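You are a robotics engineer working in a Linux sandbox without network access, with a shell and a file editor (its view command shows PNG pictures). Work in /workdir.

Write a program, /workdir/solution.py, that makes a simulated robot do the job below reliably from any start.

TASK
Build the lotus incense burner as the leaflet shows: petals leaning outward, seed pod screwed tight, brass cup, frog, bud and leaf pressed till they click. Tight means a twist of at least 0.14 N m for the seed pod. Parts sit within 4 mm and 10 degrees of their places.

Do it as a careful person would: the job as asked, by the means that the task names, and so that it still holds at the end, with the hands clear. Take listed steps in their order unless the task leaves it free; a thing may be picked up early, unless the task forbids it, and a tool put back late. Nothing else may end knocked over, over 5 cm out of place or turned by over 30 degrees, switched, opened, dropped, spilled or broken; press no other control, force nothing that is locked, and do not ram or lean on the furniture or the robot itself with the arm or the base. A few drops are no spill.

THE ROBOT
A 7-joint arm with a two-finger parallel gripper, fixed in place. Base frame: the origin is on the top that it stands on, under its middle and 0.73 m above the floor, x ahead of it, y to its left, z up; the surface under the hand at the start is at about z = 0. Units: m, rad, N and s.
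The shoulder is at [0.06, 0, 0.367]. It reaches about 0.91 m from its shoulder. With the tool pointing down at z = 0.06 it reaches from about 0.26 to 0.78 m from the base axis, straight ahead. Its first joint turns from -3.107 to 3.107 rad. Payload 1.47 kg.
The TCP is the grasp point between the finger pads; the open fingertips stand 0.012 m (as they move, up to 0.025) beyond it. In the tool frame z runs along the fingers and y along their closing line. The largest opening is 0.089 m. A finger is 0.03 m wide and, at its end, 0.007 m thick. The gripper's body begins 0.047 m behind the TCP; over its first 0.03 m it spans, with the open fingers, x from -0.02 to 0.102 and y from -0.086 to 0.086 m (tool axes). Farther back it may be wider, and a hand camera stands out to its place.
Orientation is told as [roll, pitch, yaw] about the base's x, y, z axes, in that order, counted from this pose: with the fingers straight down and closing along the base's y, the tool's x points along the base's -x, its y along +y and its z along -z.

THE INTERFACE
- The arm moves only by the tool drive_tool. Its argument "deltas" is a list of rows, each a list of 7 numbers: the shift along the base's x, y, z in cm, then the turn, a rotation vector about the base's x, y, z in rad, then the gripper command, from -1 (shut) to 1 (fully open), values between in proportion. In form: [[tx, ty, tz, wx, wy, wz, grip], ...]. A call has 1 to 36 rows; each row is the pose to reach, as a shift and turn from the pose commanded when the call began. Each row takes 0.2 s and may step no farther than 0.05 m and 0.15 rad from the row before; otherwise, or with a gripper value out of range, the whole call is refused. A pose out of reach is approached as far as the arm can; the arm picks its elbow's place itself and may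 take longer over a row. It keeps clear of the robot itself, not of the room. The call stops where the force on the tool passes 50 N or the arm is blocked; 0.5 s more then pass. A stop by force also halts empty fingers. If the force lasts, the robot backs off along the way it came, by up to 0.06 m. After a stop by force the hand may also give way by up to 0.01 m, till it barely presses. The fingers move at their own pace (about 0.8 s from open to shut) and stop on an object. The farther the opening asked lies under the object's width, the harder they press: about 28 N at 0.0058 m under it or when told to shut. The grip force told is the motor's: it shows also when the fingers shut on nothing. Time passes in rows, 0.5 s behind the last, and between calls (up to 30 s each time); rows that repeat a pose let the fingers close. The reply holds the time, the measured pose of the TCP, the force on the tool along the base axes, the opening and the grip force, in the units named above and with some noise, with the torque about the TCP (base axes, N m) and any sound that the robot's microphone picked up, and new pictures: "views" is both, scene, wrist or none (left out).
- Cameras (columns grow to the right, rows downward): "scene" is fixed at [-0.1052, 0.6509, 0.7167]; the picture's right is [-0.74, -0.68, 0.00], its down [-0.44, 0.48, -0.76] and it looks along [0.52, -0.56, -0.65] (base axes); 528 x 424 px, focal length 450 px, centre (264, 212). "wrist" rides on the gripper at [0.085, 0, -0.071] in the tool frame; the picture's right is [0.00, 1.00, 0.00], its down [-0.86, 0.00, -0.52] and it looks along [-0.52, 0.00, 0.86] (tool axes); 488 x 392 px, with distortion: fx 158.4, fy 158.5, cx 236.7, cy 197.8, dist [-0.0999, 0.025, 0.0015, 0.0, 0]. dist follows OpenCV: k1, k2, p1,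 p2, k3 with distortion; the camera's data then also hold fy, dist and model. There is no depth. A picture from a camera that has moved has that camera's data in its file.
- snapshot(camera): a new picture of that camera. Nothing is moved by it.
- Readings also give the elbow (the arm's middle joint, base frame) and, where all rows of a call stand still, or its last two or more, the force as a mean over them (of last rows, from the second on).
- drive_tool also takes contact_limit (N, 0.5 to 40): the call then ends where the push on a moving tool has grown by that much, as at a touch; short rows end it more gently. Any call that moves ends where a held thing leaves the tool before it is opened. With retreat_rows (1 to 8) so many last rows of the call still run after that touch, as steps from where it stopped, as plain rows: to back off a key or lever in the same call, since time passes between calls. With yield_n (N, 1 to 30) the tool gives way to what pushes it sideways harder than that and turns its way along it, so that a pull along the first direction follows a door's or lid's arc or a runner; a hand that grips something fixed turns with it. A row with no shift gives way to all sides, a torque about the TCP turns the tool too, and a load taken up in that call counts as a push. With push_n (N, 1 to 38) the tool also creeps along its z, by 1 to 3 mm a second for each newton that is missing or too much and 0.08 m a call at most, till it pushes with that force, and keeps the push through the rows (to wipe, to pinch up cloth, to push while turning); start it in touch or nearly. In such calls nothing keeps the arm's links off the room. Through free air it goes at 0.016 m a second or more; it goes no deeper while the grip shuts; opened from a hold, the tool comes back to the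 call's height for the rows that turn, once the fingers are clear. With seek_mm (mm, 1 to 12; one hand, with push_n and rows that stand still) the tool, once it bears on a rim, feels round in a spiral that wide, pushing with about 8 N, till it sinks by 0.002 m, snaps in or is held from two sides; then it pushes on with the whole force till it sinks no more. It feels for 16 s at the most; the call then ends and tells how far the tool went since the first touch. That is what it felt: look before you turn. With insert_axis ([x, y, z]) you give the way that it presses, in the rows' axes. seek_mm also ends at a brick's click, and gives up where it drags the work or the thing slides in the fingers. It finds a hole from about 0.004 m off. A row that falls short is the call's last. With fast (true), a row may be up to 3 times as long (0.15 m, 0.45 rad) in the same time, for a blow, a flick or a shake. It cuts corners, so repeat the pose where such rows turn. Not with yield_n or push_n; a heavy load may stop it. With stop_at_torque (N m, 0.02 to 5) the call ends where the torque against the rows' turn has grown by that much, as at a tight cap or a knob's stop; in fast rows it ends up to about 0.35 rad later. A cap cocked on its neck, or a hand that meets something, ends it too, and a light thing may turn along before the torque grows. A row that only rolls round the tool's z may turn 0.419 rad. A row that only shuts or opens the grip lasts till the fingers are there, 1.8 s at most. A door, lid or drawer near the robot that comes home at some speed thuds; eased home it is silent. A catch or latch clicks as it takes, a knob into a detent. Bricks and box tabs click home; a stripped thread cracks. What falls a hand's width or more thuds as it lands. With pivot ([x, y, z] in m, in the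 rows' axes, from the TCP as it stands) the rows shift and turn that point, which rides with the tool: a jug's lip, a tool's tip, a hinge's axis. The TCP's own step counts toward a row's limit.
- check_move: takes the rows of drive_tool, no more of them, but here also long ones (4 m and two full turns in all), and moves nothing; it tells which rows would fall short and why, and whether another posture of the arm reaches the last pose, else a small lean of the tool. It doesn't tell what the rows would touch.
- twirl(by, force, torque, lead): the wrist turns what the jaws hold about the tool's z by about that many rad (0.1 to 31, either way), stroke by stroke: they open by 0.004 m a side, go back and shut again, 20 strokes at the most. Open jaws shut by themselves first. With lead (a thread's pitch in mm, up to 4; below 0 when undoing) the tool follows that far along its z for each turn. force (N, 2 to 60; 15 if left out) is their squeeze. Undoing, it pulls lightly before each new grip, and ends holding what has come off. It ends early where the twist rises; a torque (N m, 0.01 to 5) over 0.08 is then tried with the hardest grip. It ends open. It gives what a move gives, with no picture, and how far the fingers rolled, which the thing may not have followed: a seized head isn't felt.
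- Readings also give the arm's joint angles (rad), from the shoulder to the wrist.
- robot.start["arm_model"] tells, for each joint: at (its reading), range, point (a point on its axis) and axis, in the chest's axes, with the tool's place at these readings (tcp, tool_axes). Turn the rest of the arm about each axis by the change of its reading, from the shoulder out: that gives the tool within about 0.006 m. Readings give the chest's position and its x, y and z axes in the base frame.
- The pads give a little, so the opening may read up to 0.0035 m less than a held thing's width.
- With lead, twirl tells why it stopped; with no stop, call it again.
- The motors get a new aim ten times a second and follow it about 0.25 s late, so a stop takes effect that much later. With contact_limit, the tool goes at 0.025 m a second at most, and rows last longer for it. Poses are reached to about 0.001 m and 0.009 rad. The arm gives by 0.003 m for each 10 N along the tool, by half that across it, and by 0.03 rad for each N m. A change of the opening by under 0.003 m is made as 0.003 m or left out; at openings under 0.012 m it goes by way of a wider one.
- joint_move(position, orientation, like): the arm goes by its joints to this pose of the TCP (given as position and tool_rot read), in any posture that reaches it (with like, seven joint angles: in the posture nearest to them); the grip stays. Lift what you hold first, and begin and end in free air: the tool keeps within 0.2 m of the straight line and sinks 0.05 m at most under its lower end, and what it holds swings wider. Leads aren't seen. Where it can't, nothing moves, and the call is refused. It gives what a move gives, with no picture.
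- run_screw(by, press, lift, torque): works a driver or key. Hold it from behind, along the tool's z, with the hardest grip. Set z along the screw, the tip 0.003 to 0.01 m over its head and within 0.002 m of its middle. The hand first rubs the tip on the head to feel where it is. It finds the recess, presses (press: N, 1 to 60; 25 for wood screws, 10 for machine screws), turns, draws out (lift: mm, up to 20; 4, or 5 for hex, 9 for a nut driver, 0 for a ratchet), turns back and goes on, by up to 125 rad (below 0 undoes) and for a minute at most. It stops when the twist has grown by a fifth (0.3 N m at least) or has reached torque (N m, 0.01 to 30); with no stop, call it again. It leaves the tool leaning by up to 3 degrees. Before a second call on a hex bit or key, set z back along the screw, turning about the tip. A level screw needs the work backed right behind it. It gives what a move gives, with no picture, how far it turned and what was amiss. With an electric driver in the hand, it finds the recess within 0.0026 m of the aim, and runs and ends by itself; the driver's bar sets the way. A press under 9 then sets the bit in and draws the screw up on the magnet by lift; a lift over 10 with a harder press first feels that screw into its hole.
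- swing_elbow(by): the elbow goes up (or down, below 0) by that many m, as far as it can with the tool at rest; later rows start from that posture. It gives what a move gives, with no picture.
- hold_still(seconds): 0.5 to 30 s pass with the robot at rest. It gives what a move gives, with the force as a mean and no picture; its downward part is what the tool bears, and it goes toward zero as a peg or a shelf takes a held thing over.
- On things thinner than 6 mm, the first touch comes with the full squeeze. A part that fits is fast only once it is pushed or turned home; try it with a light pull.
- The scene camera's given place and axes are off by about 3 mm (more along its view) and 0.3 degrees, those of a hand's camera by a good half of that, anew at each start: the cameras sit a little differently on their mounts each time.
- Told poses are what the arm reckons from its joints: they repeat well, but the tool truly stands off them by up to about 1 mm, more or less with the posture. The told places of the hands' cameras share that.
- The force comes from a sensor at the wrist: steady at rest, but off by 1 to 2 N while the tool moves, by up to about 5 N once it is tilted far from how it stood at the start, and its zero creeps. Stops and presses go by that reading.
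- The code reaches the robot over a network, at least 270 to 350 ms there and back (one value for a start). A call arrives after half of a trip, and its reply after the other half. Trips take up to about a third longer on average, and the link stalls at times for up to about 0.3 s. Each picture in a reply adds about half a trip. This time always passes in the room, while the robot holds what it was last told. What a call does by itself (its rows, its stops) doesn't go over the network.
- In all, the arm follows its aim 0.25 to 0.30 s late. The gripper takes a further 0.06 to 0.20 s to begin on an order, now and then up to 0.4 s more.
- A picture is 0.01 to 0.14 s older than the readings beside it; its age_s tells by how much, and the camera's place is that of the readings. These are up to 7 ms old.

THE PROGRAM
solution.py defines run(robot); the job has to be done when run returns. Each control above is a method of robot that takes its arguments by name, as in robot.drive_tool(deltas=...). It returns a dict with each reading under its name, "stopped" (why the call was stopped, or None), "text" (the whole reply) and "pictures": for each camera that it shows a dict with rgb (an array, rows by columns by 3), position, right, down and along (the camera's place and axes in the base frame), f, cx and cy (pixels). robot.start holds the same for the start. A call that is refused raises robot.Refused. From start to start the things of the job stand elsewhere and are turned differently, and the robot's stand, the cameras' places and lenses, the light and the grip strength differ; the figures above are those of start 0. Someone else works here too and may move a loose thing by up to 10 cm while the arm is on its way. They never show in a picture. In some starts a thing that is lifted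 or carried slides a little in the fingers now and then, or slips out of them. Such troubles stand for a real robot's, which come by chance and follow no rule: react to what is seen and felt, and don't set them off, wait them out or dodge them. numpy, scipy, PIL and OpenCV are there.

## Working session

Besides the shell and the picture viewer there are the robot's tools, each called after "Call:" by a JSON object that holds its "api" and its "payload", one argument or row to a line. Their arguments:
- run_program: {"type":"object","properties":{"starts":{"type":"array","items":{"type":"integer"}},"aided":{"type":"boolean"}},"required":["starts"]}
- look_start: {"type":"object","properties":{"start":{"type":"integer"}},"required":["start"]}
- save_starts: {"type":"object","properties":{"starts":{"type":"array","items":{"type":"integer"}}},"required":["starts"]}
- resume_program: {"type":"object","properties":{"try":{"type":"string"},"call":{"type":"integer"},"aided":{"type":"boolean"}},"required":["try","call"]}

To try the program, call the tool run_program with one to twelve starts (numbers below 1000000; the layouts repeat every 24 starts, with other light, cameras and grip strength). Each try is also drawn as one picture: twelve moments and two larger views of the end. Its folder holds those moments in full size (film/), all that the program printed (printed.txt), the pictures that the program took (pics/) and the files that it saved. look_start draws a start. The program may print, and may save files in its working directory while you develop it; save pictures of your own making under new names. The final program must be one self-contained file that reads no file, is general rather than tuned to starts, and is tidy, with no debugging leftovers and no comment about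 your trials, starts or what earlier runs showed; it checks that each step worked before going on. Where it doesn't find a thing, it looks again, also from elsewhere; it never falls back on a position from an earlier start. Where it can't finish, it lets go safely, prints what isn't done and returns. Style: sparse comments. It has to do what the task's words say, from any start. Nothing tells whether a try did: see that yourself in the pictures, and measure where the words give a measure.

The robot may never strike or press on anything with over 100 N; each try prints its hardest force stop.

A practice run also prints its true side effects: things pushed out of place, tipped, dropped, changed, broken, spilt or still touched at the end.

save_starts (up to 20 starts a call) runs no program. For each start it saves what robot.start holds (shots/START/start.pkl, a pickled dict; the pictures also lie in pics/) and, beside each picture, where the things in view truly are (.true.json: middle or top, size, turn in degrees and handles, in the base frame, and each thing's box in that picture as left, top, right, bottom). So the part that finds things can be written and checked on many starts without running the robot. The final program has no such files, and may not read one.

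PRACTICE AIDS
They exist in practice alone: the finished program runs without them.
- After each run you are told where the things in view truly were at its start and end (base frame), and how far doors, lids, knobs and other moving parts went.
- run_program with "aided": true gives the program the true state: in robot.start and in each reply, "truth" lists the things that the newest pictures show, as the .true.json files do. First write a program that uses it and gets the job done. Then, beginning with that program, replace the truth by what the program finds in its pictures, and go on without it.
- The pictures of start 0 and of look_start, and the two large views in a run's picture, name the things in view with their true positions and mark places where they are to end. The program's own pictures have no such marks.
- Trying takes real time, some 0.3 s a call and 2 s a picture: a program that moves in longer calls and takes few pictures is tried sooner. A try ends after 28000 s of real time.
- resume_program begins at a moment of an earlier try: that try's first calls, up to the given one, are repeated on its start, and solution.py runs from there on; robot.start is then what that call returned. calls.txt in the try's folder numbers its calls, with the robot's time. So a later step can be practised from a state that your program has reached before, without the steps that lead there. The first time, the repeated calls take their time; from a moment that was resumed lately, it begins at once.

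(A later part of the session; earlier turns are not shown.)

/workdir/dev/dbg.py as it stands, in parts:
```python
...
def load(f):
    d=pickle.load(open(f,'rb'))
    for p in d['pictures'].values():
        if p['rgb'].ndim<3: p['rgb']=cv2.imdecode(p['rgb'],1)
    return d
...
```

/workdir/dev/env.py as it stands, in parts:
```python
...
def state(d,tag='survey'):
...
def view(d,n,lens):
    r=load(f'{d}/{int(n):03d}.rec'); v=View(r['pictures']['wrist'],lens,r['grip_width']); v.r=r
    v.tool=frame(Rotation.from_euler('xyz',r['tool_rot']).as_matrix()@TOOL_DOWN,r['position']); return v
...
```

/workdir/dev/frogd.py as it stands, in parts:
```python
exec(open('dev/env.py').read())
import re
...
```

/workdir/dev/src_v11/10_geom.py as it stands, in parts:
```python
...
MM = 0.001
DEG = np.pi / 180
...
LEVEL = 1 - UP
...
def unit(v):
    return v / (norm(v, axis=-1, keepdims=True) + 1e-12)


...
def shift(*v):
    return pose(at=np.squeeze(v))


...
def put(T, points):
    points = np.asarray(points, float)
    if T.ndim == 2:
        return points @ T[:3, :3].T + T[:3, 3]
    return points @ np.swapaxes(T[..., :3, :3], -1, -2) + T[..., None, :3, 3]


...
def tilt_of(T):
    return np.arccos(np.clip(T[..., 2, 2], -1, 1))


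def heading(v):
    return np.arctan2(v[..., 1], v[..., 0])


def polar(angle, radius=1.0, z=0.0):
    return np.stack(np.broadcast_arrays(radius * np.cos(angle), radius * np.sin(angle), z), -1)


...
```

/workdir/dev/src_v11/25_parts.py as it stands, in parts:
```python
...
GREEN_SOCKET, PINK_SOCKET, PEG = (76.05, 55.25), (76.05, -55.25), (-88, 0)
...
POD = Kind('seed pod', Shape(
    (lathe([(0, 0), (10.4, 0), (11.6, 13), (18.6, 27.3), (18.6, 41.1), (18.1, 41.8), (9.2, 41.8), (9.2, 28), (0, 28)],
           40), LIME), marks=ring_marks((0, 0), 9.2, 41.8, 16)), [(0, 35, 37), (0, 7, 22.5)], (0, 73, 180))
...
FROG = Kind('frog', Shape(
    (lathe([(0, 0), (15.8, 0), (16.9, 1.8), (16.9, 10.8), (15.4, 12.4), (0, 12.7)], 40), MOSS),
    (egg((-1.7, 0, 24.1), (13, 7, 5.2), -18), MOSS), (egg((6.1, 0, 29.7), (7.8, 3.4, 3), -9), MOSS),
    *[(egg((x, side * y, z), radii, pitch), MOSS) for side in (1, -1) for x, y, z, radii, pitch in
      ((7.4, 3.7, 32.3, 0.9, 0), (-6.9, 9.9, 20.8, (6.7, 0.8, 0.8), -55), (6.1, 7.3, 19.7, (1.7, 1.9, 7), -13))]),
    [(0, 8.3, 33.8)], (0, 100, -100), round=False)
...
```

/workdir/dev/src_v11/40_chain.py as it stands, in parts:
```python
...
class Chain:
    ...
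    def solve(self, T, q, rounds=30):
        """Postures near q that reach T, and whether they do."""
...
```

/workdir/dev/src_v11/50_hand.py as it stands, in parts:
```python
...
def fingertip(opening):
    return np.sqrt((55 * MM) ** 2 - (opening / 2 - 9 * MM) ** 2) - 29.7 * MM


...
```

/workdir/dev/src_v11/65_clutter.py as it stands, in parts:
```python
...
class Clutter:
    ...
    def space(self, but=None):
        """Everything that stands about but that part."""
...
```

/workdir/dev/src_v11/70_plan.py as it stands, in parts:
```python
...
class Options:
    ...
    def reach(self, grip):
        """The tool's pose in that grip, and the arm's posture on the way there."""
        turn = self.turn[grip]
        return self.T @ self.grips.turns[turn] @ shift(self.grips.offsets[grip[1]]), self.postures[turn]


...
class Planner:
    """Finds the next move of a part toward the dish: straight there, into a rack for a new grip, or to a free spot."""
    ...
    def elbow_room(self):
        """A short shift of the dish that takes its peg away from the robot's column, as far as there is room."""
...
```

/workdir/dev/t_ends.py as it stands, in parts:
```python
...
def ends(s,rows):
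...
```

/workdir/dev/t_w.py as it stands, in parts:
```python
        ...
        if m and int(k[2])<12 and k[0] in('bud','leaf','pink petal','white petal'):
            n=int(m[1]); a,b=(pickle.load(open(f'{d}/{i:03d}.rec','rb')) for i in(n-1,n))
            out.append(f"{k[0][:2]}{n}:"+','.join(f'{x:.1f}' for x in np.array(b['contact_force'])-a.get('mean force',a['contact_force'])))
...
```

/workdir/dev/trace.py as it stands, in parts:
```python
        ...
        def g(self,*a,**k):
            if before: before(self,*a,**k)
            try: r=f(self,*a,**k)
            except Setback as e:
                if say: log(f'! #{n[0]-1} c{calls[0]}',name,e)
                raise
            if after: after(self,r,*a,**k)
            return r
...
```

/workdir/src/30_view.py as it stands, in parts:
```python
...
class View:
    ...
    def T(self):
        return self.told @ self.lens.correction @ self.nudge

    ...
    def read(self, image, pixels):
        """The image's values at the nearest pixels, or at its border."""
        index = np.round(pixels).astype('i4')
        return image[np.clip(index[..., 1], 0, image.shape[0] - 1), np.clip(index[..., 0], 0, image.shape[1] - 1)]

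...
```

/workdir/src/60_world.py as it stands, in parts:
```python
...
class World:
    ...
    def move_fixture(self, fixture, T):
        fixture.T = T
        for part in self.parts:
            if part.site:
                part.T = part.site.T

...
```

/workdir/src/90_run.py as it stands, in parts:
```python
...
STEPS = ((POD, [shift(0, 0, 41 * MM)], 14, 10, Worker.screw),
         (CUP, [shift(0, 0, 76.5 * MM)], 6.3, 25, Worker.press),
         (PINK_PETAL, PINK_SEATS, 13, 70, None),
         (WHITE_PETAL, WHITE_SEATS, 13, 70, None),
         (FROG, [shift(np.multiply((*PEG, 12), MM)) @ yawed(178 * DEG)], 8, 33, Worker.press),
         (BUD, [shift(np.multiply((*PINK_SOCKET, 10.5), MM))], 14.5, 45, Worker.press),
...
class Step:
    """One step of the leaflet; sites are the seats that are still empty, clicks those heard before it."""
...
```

View /workdir/view/a.png

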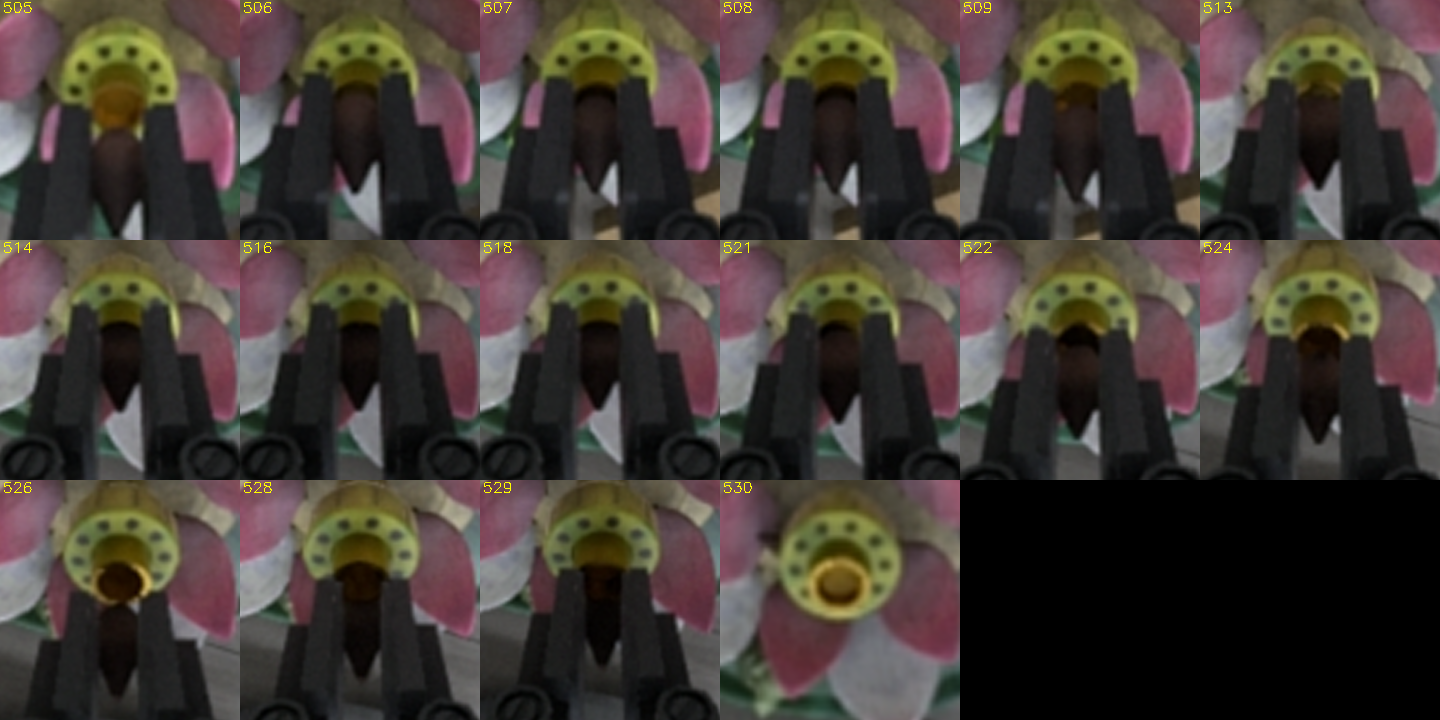

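```bash
cd /workdir; sed -n 1,281p src/50_hand.py; cat src/40_chain.py | sed -n 1,84p
```

```text
WIDEST = 0.089
CAMERA = frame(np.array([(0, 1, 0), (-0.8555, 0, -0.5178), (-0.5178, 0, 0.8555)]).T, (0.085, 0, -0.071))


def fingertip(opening):
    return np.sqrt((55 * MM) ** 2 - (opening / 2 - 9 * MM) ** 2) - 29.7 * MM


def hand_blocks(inner, outer):
    """The hand as blocks (x from, x to, |y| from, |y| to, z to) that reach back along the tool without end."""
    a, b, tip = inner / 2 / MM, outer / 2 / MM, fingertip(inner) / MM
    return MM * np.array([(-15, 15, a, b + 7, tip), (-15, 15, a, b + 12, tip - 18), (-17, 17, a, b + 24, tip - 37),
                          (-19, 19, a, b + 40, tip - 51), (-23, 23, -1, 56, -45), (-40, 40, -1, 52, -75),
                          (20, 84, -1, 23, -66), (80, 117, -1, 23, -57), (-58, 0, -1, 25, -88)])


def block_corners(blocks):
    return np.vstack([lattice(b[:2], (-b[3], b[3]), (b[4], -0.1)) for b in blocks])


@lru_cache(4)
class HandField:
    """Distances to the hand with its fingers anywhere between two openings, on a grid of 1 mm in the tool's frame."""
    LOW, HIGH, FAR = np.array([-80, 0, -170]), np.array([145, 115, 52]), 20 * MM

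    def __init__(self, inner, outer):
        blocks = hand_blocks(inner, outer)
        self.corners = np.vstack([block_corners(blocks), block_corners(blocks[:1] * (0.33, 0.33, 1, 1, 1))])
        x, y, z = (np.arange(a, b + 1, dtype='f4') * np.float32(MM) for a, b in zip(self.LOW, self.HIGH))
        best = np.full((len(x), len(y), len(z)), self.FAR ** 2, 'f4')
        for x0, x1, y0, y1, z1 in blocks.astype('f4'):
            dx, dy, dz = ((v - np.clip(v, a, b)) ** 2 for v, a, b in ((x, x0, x1), (y, y0, y1), (z, -0.15, z1)))
            np.minimum(best, dx[:, None, None] + dy[:, None] + dz, out=best)
        self.grid = np.sqrt(best).astype('f2')

    def room(self, points, offsets):
        """The least distance of the points (tool's frame) from the hand, moved by each of the offsets."""
        points = np.round(np.c_[points[:, 0], np.abs(points[:, 1]), points[:, 2]] / MM).astype('i4') - self.LOW
        top = self.HIGH - self.LOW
        points = points[((points >= 0) & (points <= top)).all(1)]
        points = points[self.grid[tuple(points.T)] < 0.99 * self.FAR]
        moved = np.clip(points - np.round(offsets / MM).astype('i4')[:, None], 0, top)
        return self.grid[moved[..., 0], moved[..., 1], moved[..., 2]].min(1, initial=self.FAR)


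def own_body(foot):
    """Points on the robot's mounting plate and column, and on the post beside them."""
    plate = lattice(np.arange(-140, 141, 10), np.arange(-135, 216, 10), (0, 35, 70, 85, 100)) * MM
    angle, height = lattice(np.arange(0, 6.28, 0.25), np.arange(0.1, 0.9, 0.015)).T
    column = polar(angle, 0.066, height)[height < 0.44] + foot
    return np.vstack([plate, column]), polar(angle, 0.04, height) + (-0.09, 0.16, 0)


class Space:
    """What stands about, as points above a flat top; snags are tool poses at which something went wrong."""

    def __init__(self, chain, fine=(), rough=(), ground=None, snags=()):
        self.chain, self.ground, self.snags = chain, ground, snags
        body, post = own_body(chain.foot)
        self.fine, self.rough = np.vstack([np.zeros((0, 3)), *fine]), np.vstack([body, post, *rough])
        self.own, self.others = cKDTree(body), cKDTree(np.vstack([thinned(self.fine, 8 * MM), post, *rough]))

    def hand_room(self, T, offsets, field):
        """For poses close together and each offset: the hand's room to things, also when raised, and to the ground."""
        corners = put(T, (field.corners[field.corners[:, 2] > -0.09] + offsets[:, None]).reshape(-1, 3))
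        floor = (corners[..., 2] - self.ground(corners)).reshape(len(T), len(offsets), -1).min(-1)
        room, centre = np.zeros(floor.shape), T[:, :3, 3].mean(0)
        far = norm(self.fine - centre, axis=1)
        fine = np.vstack([self.fine[far < 0.05], thinned(self.fine[(far >= 0.05) & (far < 0.2)], 4 * MM)])
        fine = fine[(fine[:, 2] > self.ground(fine) + 0.5 * MM) | (fine[:, 2] > self.ground(centre[None]) + 2 * MM)]
        coarse = thinned(fine, 4 * MM)
        fine = np.vstack([fine] + [(coarse - h * UP)[coarse[:, 2] > h] for h in (0.01, 0.022, 0.04)])
        rough = self.rough[norm(self.rough - centre, axis=1) < 0.22]
        for i in np.flatnonzero(floor.max(1) > 0):
            near, clutter = (field.room(put(inv(T[i]), points), offsets) for points in (fine, rough))
            room[i] = np.minimum(near, clutter - 4 * MM)
        return room, floor

    def arm_room(self, q):
        balls = self.chain.balls(q)
        side, balls, lower = balls[:, :1], balls[:, 1:], balls[:, 5:]
        room = np.minimum(self.others.query(balls, distance_upper_bound=0.15)[0], balls[..., 2]) - BALLS[1:]
        own = np.minimum(self.own.query(lower, distance_upper_bound=0.15)[0], norm(lower - side, axis=-1) - BALLS[0])
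        return np.minimum(room.min(1), (own - BALLS[5:]).min(1))

    def travel_room(self, q, opening, load):
        """Free room around arm, hand and load in postures q, roughly."""
        T = self.chain.forward(q)[0]
        tip, half = fingertip(opening), opening / 2
        points = np.vstack([block_corners(hand_blocks(opening, opening)[[0, 3, 7]]), load,
                            lattice([0], (-half, 0, half), (tip, 0, -0.03)), [(0.06, 0, -0.07)]])
        points = put(T, points)
        room = np.minimum(self.others.query(points, distance_upper_bound=0.1)[0], points[..., 2] - 0.03)
        room = np.minimum(room, self.own.query(points, distance_upper_bound=0.1)[0])
        return np.minimum(room.min(1), self.arm_room(q) + 0.01)

    def postures(self, T, near, raised=None):
        """For each pose the best posture and its cost, which is infinite where there is none.

        With raised poses, it is the posture there from which the arm comes straight to the pose.
        """
        best, costs, chain = np.zeros((len(T), 7)), np.full(len(T), np.inf), self.chain
        swings = SWINGS + WIDE_SWINGS * bool(chain.balks)
        for seed in [np.tile(near, (len(T), 1))] + [chain.seeds(T, swing, flip) for swing, flip in swings]:
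            q, done = chain.solve(T, seed)
            i = np.flatnonzero(done)
            if not len(i):
                continue
            q, room = q[i], self.arm_room(q[i])
            slack = np.minimum(q - chain.low, chain.high - q).min(1)
            cost = (0.5 * np.abs(q[:, 2]) + 0.35 * np.abs(q[:, 4]) + 0.12 * np.abs(q - near).max(1)
                    + 1.5 * (q[:, 5] < 0) + 3 * np.maximum(0.35 - np.abs(q[:, 5]), 0)
                    + 4 * np.maximum(0.35 - slack, 0) + 3 * np.maximum(1.0 - q[:, 3], 0)
                    + 40 * np.maximum(0.045 - room, 0))
            better = (room > 0.012) & (cost < costs[i])
            i, q, cost = i[better], q[better], cost[better]
            if raised is not None and len(i):
                above, done = chain.solve(raised[i], q)
                done &= (np.abs(above - q).max(1) < 0.9) & (self.arm_room(above) > 0.012)
                i, q, cost = i[done], above[done], cost[done]
            for balk in chain.balks:
                cost += 3 * np.exp(-(norm((q - balk)[:, :6], axis=1) / 0.7) ** 2)
            better = cost < costs[i]
            best[i[better]], costs[i[better]] = q[better], cost[better]
        return best, costs

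    def approaches(self, T, near):
        """For each pose the posture from which to come to it, and the cost of that."""
        q, cost = self.postures(T, near, lead_in(T)[0])
        trouble = 0.0
        for snag in self.snags:
            alike = np.exp(-(norm(rotvec(T @ inv(snag)), axis=1) / 0.35) ** 2)
            trouble += (0.3 + 2.2 * alike) * (norm(T[:, :3, 3] - snag[:3, 3], axis=1) < 0.025)
        return q, cost + 7 * np.tanh(trouble / 7) + 5 * np.maximum(q[:, 3] - 2.8, 0)

    def hides(self, point, T):
        """Whether something stands between the point and the camera at each tool pose."""
        rays = unit(put(T, [CAMERA[:3, 3]]) - point) * np.arange(0.014, 0.11, 0.005)[:, None]
        return self.others.query(point + rays, distance_upper_bound=0.01)[0].min(1) < 5 * MM


SWINGS = [(swing, False) for swing in (0, 0.6, -0.6, 1.2, -1.2)] + [(swing, True) for swing in (0, 0.7, -0.7)]
WIDE_SWINGS = [(swing, flip) for swing in (1.5, -1.5, 1.9, -1.9) for flip in (False, True)]


class Hand:
    """The robot's calls, with the commanded pose kept track of."""

    def __init__(self, robot):
        self.robot, self.chain = robot, Chain(robot.start)
        self.opening, self.load, self.clicks = WIDEST, np.zeros((0, 3)), 0
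        self.random = np.random.default_rng(0)
        self.note(robot.start)
        self.aim = self.at

    def note(self, reply):
        self.reply = reply
        self.at = frame(Rotation.from_euler('xyz', reply['tool_rot']).as_matrix() @ TOOL_DOWN, reply['position'])
        self.q, self.width = np.array(reply['joint angles']), reply['grip_width']
        self.force = np.array(reply['contact_force'])
        heard = [line for line in reply.get('text', '').split('\n') if line.startswith('heard')]
        self.clicks += any('snap' in line or 'click' in line for line in heard)
        return reply

    def rows(self, path):
        grip = np.clip(2 * self.opening / WIDEST - 1, -1, 1)
        return [[*(100 * (T[:3, 3] - self.aim[:3, 3])).tolist(), *rotvec(T @ inv(self.aim)).tolist(), float(grip)]
                for T in path]

    def call(self, control, **arguments):
        try:
            return self.note(control(**arguments))
        except self.robot.Refused as refusal:
            raise Setback(f'the robot refuses ({refusal})')

    def drive(self, path, **options):
        reply = self.call(self.robot.drive_tool, deltas=self.rows(path), **options)
        self.aim = self.at if reply['stopped'] or 'short' in reply['text'] else path[-1]
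        return reply

    def line(self, goal, speed):
        far, turn = gap(self.aim, goal)
        count = int(np.clip(np.ceil(max(far / (0.2 * speed), turn / 0.1)), 1, 34))
        return list(between(self.aim, goal, np.arange(1, count + 1) / count))

    def move(self, goal, speed=0.1, **options):
        return self.drive(self.line(goal, speed) + [goal], **options)

    def can_move(self, *goals):
        is_in_reach = 'every row is in reach' in self.robot.check_move(deltas=self.rows(goals))['text']
        if not is_in_reach:
            self.chain.balks.append(self.q)
        return is_in_reach

    def grip(self, opening):
        self.opening = opening
        self.drive([self.aim] * 4)

    def jump(self, T, q, splits=3):
        """A joint move; one that the robot refuses is made in halves, and at last as a straight move."""
        angles = Rotation.from_matrix(T[:3, :3] @ TOOL_DOWN).as_euler('xyz')
        try:
            self.call(self.robot.joint_move, position=T[:3, 3].tolist(), orientation=angles.tolist(), like=q.tolist())
            self.aim = T
        except Setback:
            far, turn = gap(self.at, T)
            if far > 0.04 or turn > 0.4 or np.abs(q - self.q).max() > 0.5:
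                if not splits:
                    raise
                middle = (self.q + q) / 2
                self.jump(self.chain.forward(middle[None])[0][0], middle, splits - 1)
                return self.jump(T, q, splits - 1)
            self.move(T, 0.05)
        if self.reply['stopped'] or gap(self.at, T)[0] > 0.025:
            self.aim = self.at
            raise Setback('the arm was stopped on its way')

    def route(self, goal, space):
        """Postures that lead to the goal through free air."""
        start, ends = self.q, space.travel_room(np.array([self.q, goal]), self.opening, self.load)

        def is_free(route, room):
            q = np.vstack([np.linspace(a, b, int(np.abs(b - a).max() / 0.05) + 3) for a, b in zip(route, route[1:])])
            away = np.stack([np.abs(q - end).max(1) for end in (start, goal)], 1)
            needed = np.minimum((ends - 4 * MM + 1.5 * room * away).min(1), room)
            return (space.travel_room(q, self.opening, self.load) >= needed).all()

        def raised(q, by, inward=2):
            T = self.chain.forward(q[None])[0]
            out = T[0, :3, 3] * LEVEL - self.chain.foot
            return self.chain.solve(shift(by * UP + inward * by * (0.4 * unit(out) - out)) @ T, q[None])[0][0]

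        ways = [[]] + [[raised((start + goal) / 2, h)] for h in (0.06, 0.15)]
        ways += [[raised(end, h, inward) for end in (start, goal)] for inward, h in lattice((0, 2), (0.08, 0.16, 0.26))]
        for room in (0.04, 0.025):
            for way in ways:
                if is_free([start, *way, goal], room):
                    return [start, *way, goal]
        for room, tries in ((0.025, 150), (0.014, 500)):
            route = self.grow_route(start, goal, partial(is_free, room=room), tries)
            if route:
                return route
        raise Setback('no free way for the arm')

    def grow_route(self, start, goal, is_free, tries):
        """Grows random ways from both ends till two of them can be joined, and cuts the corners."""
        trees, low, high = ([[start]], [[goal]]), self.chain.low + 0.15, self.chain.high - 0.15
        for k in range(tries):
            own, other = trees[k % 2], trees[1 - k % 2]
            target = start + self.random.uniform(-0.1, 1.1) * (goal - start) + self.random.normal(0, 0.5, 7)
            way = min(own, key=lambda way: norm(way[-1] - target))
            q = np.clip(way[-1] + self.random.uniform(0.2, 0.9) * unit(target - way[-1]), low, high)
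            if is_free([way[-1], q]):
                own.append(way + [q])
                rest = min(other, key=lambda way: norm(way[-1] - q))
                if is_free([q, rest[-1]]):
                    stops, route = (own[-1] + rest[::-1])[::-1 if k % 2 else 1], [start]
                    while len(stops) > 1:
                        stops = stops[max(i for i in range(1, len(stops)) if i == 1 or is_free([stops[0], stops[i]])):]
                        route.append(stops[0])
                    return route
        return None

    def legs(self, a, b, space):
        """Splits a joint move till the tool keeps near its straight line, and the finer the less room there is."""
        q = np.linspace(a, b, 9)
        path = self.chain.forward(q)[0][:, :3, 3]
        bow = norm(path - np.linspace(path[0], path[-1], 9), axis=1).max()
        room = space.travel_room(q[2:-2], self.opening, self.load) if len(self.load) else space.arm_room(q[1:-1])
        is_short = np.abs(b - a).max() < 0.3 + 8 * max(room.min(), 0.02)
        if is_short and bow < 0.14 and path[:, 2].min() > min(path[0, 2], path[-1, 2]) - 0.03:
            return [b]
        return self.legs(a, (a + b) / 2, space) + self.legs((a + b) / 2, b, space)

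    def travel(self, T, q, space):
        route = self.route(q, space)
        stops = [stop for a, b in zip(route, route[1:]) for stop in self.legs(a, b, space)]
        for stop in stops[:-1]:
            self.jump(self.chain.forward(stop[None])[0][0], stop)
        self.jump(T, q)

# ---------------------------------------------------------------- the arm

class Chain:
    """Kinematics of the arm, for many postures at once; balks are postures from which it would not go on."""

    def __init__(self, start):
        model, chest = start['arm_model'], np.array(start['chest position'])
        self.rest = np.array(model['at'])
        self.low, self.high = np.array(model['range']).T
        self.points = np.array(model['point']) + chest
        self.axes = unit(np.array(model['axis'], float))
        self.tool = frame(np.array(model['tool_axes']).T, np.array(model['tcp']) + chest)
        self.foot = self.points[0] * (1, 1, 0)
        self.cross, self.balks = np.cross(np.eye(3), self.axes[:, None]), []

    def forward(self, q):
        """Tool poses, joint points and joint axes."""
        R, t = np.tile(np.eye(3), (len(q), 1, 1)), np.zeros((len(q), 3))
        points, axes = [], []
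        for point, axis, K, angle in zip(self.points, self.axes, self.cross, (q - self.rest).T):
            points.append(R @ point + t)
            axes.append(R @ axis)
            R = R @ (np.eye(3) + np.sin(angle)[:, None, None] * K + (1 - np.cos(angle))[:, None, None] * (K @ K))
            t = points[-1] - R @ point
        T = np.tile(np.eye(4), (len(q), 1, 1))
        T[:, :3, :3], T[:, :3, 3] = R, t
        return T @ self.tool, np.stack(points, 1), np.stack(axes, 1)

    def solve(self, T, q, rounds=30):
        """Postures near q that reach T, and whether they do."""
        q, todo = np.array(q, float), np.arange(len(T))
        low, high = self.low + 0.12, self.high - 0.12
        for _ in range(rounds):
            now, points, axes = self.forward(q[todo])
            error = np.hstack([T[todo, :3, 3] - now[:, :3, 3], 0.25 * rotvec(T[todo] @ inv(now))])
            busy = np.abs(error).max(1) > 0.5 * MM
            todo, error, now, points, axes = todo[busy], error[busy], now[busy], points[busy], axes[busy]
            if not len(todo):
                break
            J = np.concatenate([np.cross(axes, now[:, None, :3, 3] - points), 0.25 * axes], -1)
            for _ in range(2):
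                normal = np.swapaxes(J, 1, 2) @ J + 2e-4 * np.eye(6)
                step = (J @ np.linalg.solve(normal, error[..., None]))[..., 0]
                J[((q[todo] <= low) & (step < 0)) | ((q[todo] >= high) & (step > 0))] = 0
            step *= np.minimum(1, 0.5 / (np.abs(step).max(1, keepdims=True) + 1e-9))
            q[todo] = np.clip(q[todo] + step, low, high)
        done = np.ones(len(T), bool)
        done[todo] = False
        return q, done

    def seeds(self, T, swing, flip):
        """Rough postures for T with the elbow swung aside and the wrist flipped or not."""
        wrist = T[:, :3, 3] - 0.247 * T[:, :3, 2] - self.points[0]
        wrist -= unit(wrist * (1, 1, 0)) * (-0.06 if flip else 0.06)
        span = np.clip(norm(wrist, axis=1), 0.15, 0.63)
        bend = np.arccos(np.clip((span ** 2 - 0.298 ** 2 - 0.351 ** 2) / (2 * 0.298 * 0.351), -1, 1))
        lift = np.arctan2(0.351 * np.sin(bend), 0.298 + 0.351 * np.cos(bend))
        q = np.zeros((len(T), 7))
        q[:, 0] = heading(wrist) - 0.8 * swing
        q[:, 1] = np.arctan2(norm(wrist[:, :2], axis=1), wrist[:, 2]) - lift - 0.18
        q[:, 2] = swing
        q[:, 3] = bend + 0.4
        _, _, axes = self.forward(q)
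        along, hinge, z = axes[:, 4], axes[:, 5], T[:, :3, 2]
        wanted = unit(np.cross(along, z)) * (-1 if flip else 1)
        q[:, 4] = np.arctan2((np.cross(hinge, wanted) * along).sum(1), (hinge * wanted).sum(1))
        q[:, 5] = np.arccos(np.clip((along * z).sum(1), -1, 1)) * (-1 if flip else 1)
        q[:, 6] = rotvec(inv(self.forward(q)[0]) @ T)[:, 2]
        return np.clip(q, self.low + 0.12, self.high - 0.12)

    def balls(self, q):
        """Centres of the balls, of radii BALLS, that cover the links; the first is the shoulder's side."""
        T, points, axes = self.forward(q)
        shoulder, elbow, wrist = points[:, 1], points[:, 3], points[:, 4]
        centres = [shoulder + 0.09 * axes[:, 1]] + [shoulder + s * (elbow - shoulder) for s in (0.5, 0.75, 1)]
        centres += [wrist - s * axes[:, 4] for s in (0.3, 0.22, 0.15, 0.08)]
        centres += [wrist + s * axes[:, 5] for s in (-0.03, 0.03)]
        centres += [T[:, :3, 3] - s * T[:, :3, 2] for s in (0.27, 0.22, 0.17, 0.12)]
        return np.stack(centres, 1)


BALLS = np.array([52, 65, 70, 80, 60, 52, 52, 52, 52, 52, 48, 48, 48, 48]) * MM
```

```bash
cd /workdir; export OMP_NUM_THREADS=1; sed -n '/frog/,$p' runs/040_start129/log.txt | grep -v "^   #" | cut -c1-130 | head -24; grep -h -A2 "c[0-9]* t[0-9]* incense" runs/03[68]_start*/log.txt runs/042*/log.txt | grep "plan\|held" | sed 's/.*pad//; s/.*s0\...//' | paste - - | awk '{printf "%s>%s(%s) ",$1,$4,$5}'; echo; cat > /tmp/q.py <<'EOF'
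exec(open('dev/env.py').read())
W,K=state('runs/042_start133','500')
for n in (507,514,518,522,524,526,528,529):
    v=view('runs/042_start133',n,W.lens); tips=put(v.tool,[(x,0,fingertip(.0117)) for x in(-.015,0,.015)]); print(n,((tips-W.dish.T[:3,3])*1000).round(1).tolist())
for d,n in(('runs/042_start153',(297,298,300,302)),('runs/040_start129',range(36,56))):
    for i in n:
        try: r=load(f'{d}/{i:03d}.rec')
        except Exception: continue
        if r['position'][0]<.25 and abs(r['position'][1])<.1: print(d[5:],i,np.round(r['position'],3),np.round(r['joint angles'],2))
W,K=state('runs/042_start153','028'); pod=[p for p in W.parts if p.kind is POD][0]; P=Planner(K,Step(W.dish,0,*STEPS[0]),pod,W.q)
things=np.vstack([P.space.rough,P.space.fine])*LEVEL; c=W.dish.T[:3,3]*LEVEL; things=cKDTree(things[norm(things-c,axis=1)>.122]); peg=put(W.dish.T,np.multiply((*PEG,0),MM))*LEVEL-W.chain.foot
print(P.elbow_room(),norm(peg),[(a,round(things.query(c+polar(heading(peg)+a*DEG,.044))[0]*1000)) for a in(-30,-15,0,15,30)])
import resource; print(resource.getrusage(0).ru_maxrss//1024)
EOF
timeout 200 python /tmp/q.py
```

```text
#56 c183 t473 frog 333,239,20 t1 y-178 m0.71 v2
  plan 0.4 dish 214,57,12 t0 y176 lean 22 22 pad 7,0,22  in 1s
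  held #59 w33.6 s0.30 7.3,1.5,22.1 1,-0,1
  seated #66 s0.53 m0.72/0.71 0.0,0.4,0.0 r 0.3,-0.2,-2.4
#67 c213 t534 frog 215,58,12 t0 y174 m0.72 v2
  down #68 lean 10 part -0.4,0.9,-0.1 r -0.2,0.3,-4.2
    press 3 218.9,55.1,41.9 F 1,-0,-0
     heard: snap
    press 14 218.3,55.3,40.7 F 0,0,1
TICK frog #68 c225 t565
end 564.9
0,-0,23>0.1,1.0,22.2(1,-1,-1) -0,0,23>-0.1,-0.7,22.3(-2,-0,-1) !>1s(!) !>1s(!) -8,0,23>-8.4,1.8,22.8(2,-1,-1) 0,0,23>0.6,-0.2,22.5(-1,-1,1) -0,-0,23>0.2,-0.0,22.6(0,-1,1) 0,0,23>-0.4,0.2,22.8(-0,-0,0) -0,-0,23>-1.0,0.1,22.6(-0,-1,-1) 0,-0,23>-0.2,0.8,22.5(1,-1,1) 0,-0,23>-0.1,0.9,23.2(1,-1,-1) 0,-0,23>-0.0,0.4,22.8(-1,-0,-0) -0,0,23>0.1,0.9,22.8(1,-1,0) 0,-0,23>-0.5,-0.1,22.0(0,-0,-1) 0,0,23>-0.4,0.3,22.8(1,-0,0) -0,0,22>-0.1,1.2,22.4(2,-1,0) 0,0,23>0.0,-0.7,23.2(-2,-2,-0) -0,-0,23>0.4,-0.5,22.7(0,-1,1) 0,0,23>-0.7,-0.1,22.8(-2,-1,2) 0,-0,23>-0.2,0.6,22.9(1,-1,1) -0,0,23>0.2,0.2,23.0(0,-0,1) 0,0,23>0.6,0.4,22.5(-1,-0,-1) -0,0,22>0.2,-0.2,21.7(-1,-0,-0) -8,-0,23>-7.6,0.6,22.4(-1,-1,-1) 0,0,23>-0.3,0.7,22.3(-1,-2,-1) -0,0,23>-0.4,0.9,22.5(0,-1,-0) 0,0,23>-0.0,0.4,22.5(0,-1,1) 
507 [[5.0, 8.1, 109.2], [-2.2, -5.1, 109.4], [-9.4, -18.3, 109.5]]
514 [[-7.9, -2.5, 102.7], [5.7, 3.4, 105.3], [19.2, 9.4, 108.0]]
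518 [[-7.7, -1.8, 102.6], [6.0, 3.8, 105.1], [19.7, 9.4, 107.5]]
522 [[-10.9, -3.2, 110.9], [2.9, 2.3, 112.1], [16.8, 7.9, 113.4]]
524 [[-12.0, -3.7, 112.3], [1.8, 2.0, 111.7], [15.7, 7.8, 111.1]]
526 [[-17.0, -5.5, 113.0], [-3.2, 0.2, 111.2], [10.6, 5.9, 109.4]]
528 [[-18.6, -7.5, 105.7], [-4.9, -1.8, 103.8], [8.9, 3.8, 101.8]]
529 [[-19.3, -7.5, 101.2], [-5.6, -1.9, 99.1], [8.2, 3.8, 97.0]]
042_start153 298 [0.2  0.06 0.12] [ 1.42 -0.07 -0.95  2.82  3.   -0.36 -2.41]
042_start153 300 [0.2  0.06 0.12] [ 1.86 -0.36 -1.1   2.97  2.29 -0.45 -1.43]
042_start153 302 [0.2  0.06 0.12] [-0.22 -0.09  0.56  2.86 -3.   -0.33 -2.8 ]
[0.03 0.01 0.  ] 0.12990397288532032 [(-30, 137), (-15, 136), (0, 129), (15, 119), (30, 110)]
240
```

```bash
cd /workdir; for s in 138 141 125 127 128 130 133 142; do echo "== $s: $(grep -A0 '^#.* frog' runs/042_start$s/log.txt | awk '{printf "%s %s %s| ",$1,$5,$7}') $(grep '^!' runs/042_start$s/log.txt | sed 's/^! #[0-9]* c[0-9]* //; s/^! #[0-9]* //; s/advance //; s/ -\?[0-9].*//; s/(.*//' | sort | uniq -c | sort -rn | awk '{$1=$1; printf "%s; ",$0}')"; done | cut -c1-420
```

```text
== 138: #330 382,390,20 y177| --  | #343 223,175,14 y178|  2 ! no plan; 1 the white petal does not go in; 1 ! shove; 
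== 141: #361 382,342,20 y180| --  | #369 361,408,20 y-159| --  | #382 213,128,13 y-180|  1 the white petal does not go in; 1 the frog is not where it was; 1 the frog has moved; 1 forgot frog; 1 ! shove None; 1 ! no plan; 1 ! drag; 
== 125: #327 382,388,20 y179| --  | #340 230,186,13 y174|  5 ! no plan; 2 ! shove; 1 the white petal slipped out; 1 the white petal slid in the fingers; 1 the fingers closed to; 1 the brass cup is not where it was; 1 forgot brass cup; 1 ! drag; 
== 127: #286 393,391,20 y179| --  | #299 200,195,13 y177|  3 ! no plan; 1 ! drag; 
== 128: #468 383,339,21 y179| --  | #481 232,121,13 y176|  3 the pink petal does not go in; 2 ! shove; 2 ! no plan; 1 the leaf slid in the fingers; 1 the hand met something; 
== 130: #361 382,391,20 y180| --  | #375 251,176,13 y-179|  3 ! no plan; 2 the pink petal does not go in; 2 ! shove; 1 the seed pod slipped out; 1 the arm fell short; 1 ! drag; 
== 133: #441 382,288,20 y-180| --  | #455 237,86,11 y178|  4 the incense cone is nowhere to be seen; 4 search_for the incense cone is nowhere to be seen; 2 the white petal does not go in; 2 the pink petal does not go in; 2 the hand met something; 1 the incense cone slid in the fingers; 1 the incense cone is not where it was; 1 forgot incense cone; 
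== 142: #319 511,-31,20 y130| --  | #334 251,-50,12 y137|  5 ! no plan; 1 the hand met something; 1 the arm was stopped on its way; 1 ! shove; 1 ! drag; 
```

```bash
cd /workdir; export OMP_NUM_THREADS=1; cat runs/039*/log.txt | cut -c1-175 | head -48; grep -h -A1 "c[0-9]* t[0-9]* frog" runs/03[68]_start*/log.txt runs/042*/log.txt | grep "plan.*dish" | awk '{split($4,a,","); printf "r%d:l%s%s ", sqrt((a[1]-60)^2+a[2]^2),$9,$12}'; echo; cat > /tmp/q.py <<'EOF'
exec(open('dev/env.py').read())
for d,n in (('runs/042_start153','294'),):
  W,K=state(d,n); f=[p for p in W.parts if p.kind is FROG][0]; D=W.dish.T.copy()
  for p in W.parts:
    if p.site: p.site.fixture=W.dish
  for by in (0,.011):
    W.move_fixture(W.dish,shift(by*unit(D[:3,3]*LEVEL-W.chain.foot))@D)
    P=Planner(K,Step(W.dish,0,*STEPS[4]),f,W.q); e=P.ends[0]; g=P.grips; c=(e.costs+g.cost)
    print(by,np.isfinite(c.min(1)).sum())
    for i in np.argsort(c.min(1))[:14]:
        j=c[i].argmin(); T,q=e.reach((i,j)); w=T[:3,3]-.2*T[:3,2]; lo=W.chain.solve(T[None],q[None])[0][0]
        print(f'{c[i,j]:.1f} lean {180-tilt_of(T)/DEG:.0f} yaw {heading(-T[:3,0])/DEG:.0f} rTCP {norm(T[:3,3]*LEVEL-W.chain.foot)*1000:.0f} rW {norm(w*LEVEL-W.chain.foot)*1000:.0f}',np.round(q,2),np.round(lo[[1,3,5]],2))
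EOF
timeout 200 python /tmp/q.py
```

```text
r 0.163 20 -4 7
  [ 174   -8 -129  281  290  -36 -239] got [ 179  -11 -131] lo [246 -92 303] [50.  3.] OK
  [ 198   17 -182  283 -268  -38  293] got [ 196   23 -185] lo [-12  29 287] [50. 48.] OK
  [ 191  -30 -128  288  241  -45 -174] got [ 192  -33 -127] lo [246 -93 303] [49.  3.] OK
  [ 185   47 -184  293 -217  -55  230] got [ 183   53 -184] lo [-13  29 287] [49. 48.] OK
  [ 206  -75 -136  298  192  -79 -121] got [ 205  -72 -135] lo [246 -93 303] [41.  3.] OK
  [ 213 -129 -150  302  167 -130 -105] got [ 213 -119 -147] lo [ 234 -120  301] [28. 13.] OK
  [ 169  138 -161  302 -163 -139  188] got [ 170  132 -163] lo [153 130 300] [27. 16.] OK
r 0.177 16 -3 7
  [ 213   -7 -177  276  293  -37 -253] got [ 199  -11 -160] lo [260 -58 303] [64.  3.] OK
  [ 169   15 -157  278 -273  -39  293] got [ 172   18 -164] lo [ -8  30 284] [64. 62.] OK
  [ 195  -28 -142  282  244  -44 -190] got [ 196  -32 -140] lo [260 -58 303] [63.  3.] OK
  [ 172   40 -174  286 -225  -52  233] got [ 172   45 -176] lo [-13  30 285] [63. 61.] OK
  [ 203  -72 -141  293  194  -77 -134] got [ 202  -69 -140] lo [260 -59 303] [56.  3.] OK
  [ 162  113 -165  296 -173 -115  186] got [ 162  108 -166] lo [135 104 297] [45. 23.] OK
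  [ 208 -137 -153  297  164 -138 -116] got [ 208 -130 -151] lo [ 222 -132  295] [41. 32.] OK
r 0.175 20 -24 8
  [ 213   -7 -170  276  293  -37 -209] got [ 201  -10 -156] lo [264 -62 303] [62.  2.] OK
  [ 170    7 -143  276 -293  -37 -265] got [ 174    5 -145] lo [ 25  34 274] [62. 56.] OK
  [ 201  -29 -139  284  242  -45 -144] got [ 202  -33 -139] lo [265 -62 303] [61.  2.] OK
  [ 182   31 -174  284 -239  -46  293] got [ 181   36 -177] lo [ -6  29 285] [62. 57.] OK
  [ 209  -72 -140  294  193  -78  -90] got [ 209  -70 -140] lo [265 -62 303] [54.  2.] OK
  [ 171   93 -169  296 -181  -96  234] got [ 171   92 -170] lo [131  81 301] [47. 12.] OK
  [ 168  146 -159  298 -160 -147  225] got [ 168  139 -160] lo [157 141 294] [40. 34.] OK
  [ 215 -148 -155  298  160 -149  -71] got [ 215 -137 -152] lo [ 225 -143  294] [39. 34.] OK
r 0.186 20 -24 9
  [-177   -8  204  273 -293  -38 -264] got [-168   -9  194] lo [-271  -35  270] [22. 67.] OK
  [ 247   -8 -204  273  293  -38 -210] got [ 233  -11 -187] lo [279 -47 303] [73.  6.] OK
  [ 136    8 -110  273 -293  -38 -264] got [ 137    7 -109] lo [ 28  35 271] [73. 65.] OK
  [ -66    8  109  273  293  -38 -210] got [-67   7 110] lo [ 58  31 280] [22. 65.] OK
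  [ 173   32 -165  280 -237  -47  293] got [ 174   35 -166] lo [  0  30 283] [73. 66.] OK
  [ 210  -36 -147  282  231  -50 -132] got [ 210  -39 -145] lo [279 -47 303] [72.  6.] OK
  [ 213  -83 -146  291  187  -88  -87] got [ 214  -79 -145] lo [258 -72 298] [61. 21.] OK
  [ 167  125 -162  294 -168 -127  230] got [ 167  119 -162] lo [148 120 293] [53. 38.] OK
  [ 216 -130 -152  294  166 -131  -75] got [ 217 -131 -152] lo [ 233 -125  292] [52. 40.] OK
r 0.186 20 -4 8
  [ 247   -8 -204  273  293  -38 -244] got [ 229  -10 -184] lo [279 -47 303] [73.  6.] OK
  [ -66    8  109  273  293  -38 -244] got [-61   7 102] lo [ 58  31 280] [22. 65.] OK
  [ 166   18 -149  276 -265  -41  293] got [ 169   22 -156] lo [  3  30 282] [73. 65.] OK
  [ 213  -20 -158  277  260  -41 -203] got [ 211  -25 -152] lo [279 -47 303] [72.  6.] OK
  [ 173   48 -169  285 -214  -58  232] got [ 172   53 -170] lo [102  45 303] [62.  4.] OK
  [ 210  -48 -144  285  214  -58 -148] got [ 210  -50 -143] lo [280 -47 303] [72.  6.] OK
  [ 214  -95 -147  292  180  -98 -118] got [ 214  -89 -147] lo [250 -85 296] [58. 27.] OK
  [ 168  108 -164  293 -174 -111  198] got [ 168  105 -165] lo [141 101 294] [55. 32.] OK
r 0.177 -12 8 7
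  [ 107    7 -137  276 -293  -37  251] got [ 114    8 -144] lo [-55  30 283] [64. 63.] OK
  [ 147  -15 -151  278  271  -39 -292] got [ 148  -22 -148] lo [293 -32 276] [63. 66.] OK
  [ 125   30 -172  283 -241  -45  184] got [ 125   34 -175] lo [-61  30 285] [63. 64.] OK
r241:l8out r210:l7out r132:l0in r132:l0in r132:l0in r132:l0in r132:l0in r131:l0in r132:l0in r131:l0in r196:l8out r267:l8out r267:l8out r182:l7out r195:l7out r195:l8out r280:l7out r309:l0out r246:l8out r209:l15in r209:l15in r208:l8out r258:l15in r258:l8out r238:l8out r236:l0out r198:l8out r163:l0in r176:l0in r176:l0in r176:l0in r176:l0in r176:l0in r175:l0in r196:l8out r169:l0in r252:l8out r239:l8out r209:l8out r260:l15in r197:l8out r238:l8out r199:l8out r199:l8out r197:l7out r164:l0in 
0 3
5.7 lean 0 yaw 172 rTCP 159 rW 159 [ 1.37 -0.1  -0.87  2.83  2.93 -0.39 -2.31] [0.3  2.95 0.15]
5.7 lean 0 yaw 172 rTCP 159 rW 159 [ 1.37 -0.1  -0.87  2.83  2.93 -0.39 -2.31] [0.3  2.95 0.15]
7.2 lean 7 yaw 172 rTCP 162 rW 140 [ 1.44 -0.23 -0.54  2.99  2.44 -0.36 -1.44] [0.37 2.92 0.17]
inf lean 142 yaw 152 rTCP 156 rW 130 [0. 0. 0. 0. 0. 0. 0.] [ 1.94  0.07 -1.54]
inf lean 150 yaw -28 rTCP 158 rW 126 [0. 0. 0. 0. 0. 0. 0.] [ 1.94  0.07 -1.54]
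inf lean 150 yaw 152 rTCP 158 rW 126 [0. 0. 0. 0. 0. 0. 0.] [ 1.94  0.07 -1.54]
inf lean 157 yaw -28 rTCP 159 rW 128 [0. 0. 0. 0. 0. 0. 0.] [ 1.94  0.07 -1.54]
inf lean 157 yaw 152 rTCP 159 rW 128 [0. 0. 0. 0. 0. 0. 0.] [ 1.94  0.07 -1.54]
inf lean 165 yaw -28 rTCP 161 rW 135 [0. 0. 0. 0. 0. 0. 0.] [ 1.94  0.07 -1.54]
inf lean 165 yaw 152 rTCP 161 rW 135 [0. 0. 0. 0. 0. 0. 0.] [ 1.94  0.07 -1.54]
inf lean 172 yaw -28 rTCP 163 rW 148 [0. 0. 0. 0. 0. 0. 0.] [ 1.94  0.07 -1.54]
inf lean 112 yaw 152 rTCP 152 rW 161 [0. 0. 0. 0. 0. 0. 0.] [ 1.94  0.07 -1.54]
inf lean 120 yaw -28 rTCP 153 rW 153 [0. 0. 0. 0. 0. 0. 0.] [ 1.94  0.07 -1.54]
inf lean 120 yaw 152 rTCP 153 rW 153 [0. 0. 0. 0. 0. 0. 0.] [ 1.94  0.07 -1.54]
0.011 4
5.2 lean 8 yaw -8 rTCP 168 rW 191 [ 1.31  0.21 -1.16  2.71 -2.67 -0.53 -0.15] [ 0.41  2.81 -0.24]
6.1 lean 0 yaw 172 rTCP 169 rW 169 [ 2.01 -0.44 -1.29  2.9   2.26 -0.55 -1.46] [-0.75  3.04 -0.7 ]
6.1 lean 0 yaw 172 rTCP 169 rW 169 [ 2.01 -0.44 -1.29  2.9   2.26 -0.55 -1.46] [-0.75  3.04 -0.7 ]
6.5 lean 7 yaw 172 rTCP 173 rW 151 [ 1.6  -0.23 -0.72  2.97  2.35 -0.38 -1.38] [0.42 2.93 0.22]
inf lean 142 yaw 152 rTCP 167 rW 135 [0. 0. 0. 0. 0. 0. 0.] [ 1.94  0.07 -1.54]
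inf lean 150 yaw -28 rTCP 168 rW 133 [0. 0. 0. 0. 0. 0. 0.] [ 1.94  0.07 -1.54]
inf lean 150 yaw 152 rTCP 168 rW 133 [0. 0. 0. 0. 0. 0. 0.] [ 1.94  0.07 -1.54]
inf lean 157 yaw -28 rTCP 170 rW 136 [0. 0. 0. 0. 0. 0. 0.] [ 1.94  0.07 -1.54]
inf lean 157 yaw 152 rTCP 170 rW 136 [0. 0. 0. 0. 0. 0. 0.] [ 1.94  0.07 -1.54]
inf lean 165 yaw -28 rTCP 172 rW 145 [0. 0. 0. 0. 0. 0. 0.] [ 1.94  0.07 -1.54]
inf lean 165 yaw 152 rTCP 172 rW 145 [0. 0. 0. 0. 0. 0. 0.] [ 1.94  0.07 -1.54]
inf lean 172 yaw -28 rTCP 174 rW 158 [0. 0. 0. 0. 0. 0. 0.] [ 1.94  0.07 -1.54]
inf lean 112 yaw 152 rTCP 163 rW 161 [0. 0. 0. 0. 0. 0. 0.] [ 1.94  0.07 -1.54]
inf lean 120 yaw -28 rTCP 164 rW 155 [0. 0. 0. 0. 0. 0. 0.] [ 1.94  0.07 -1.54]
```

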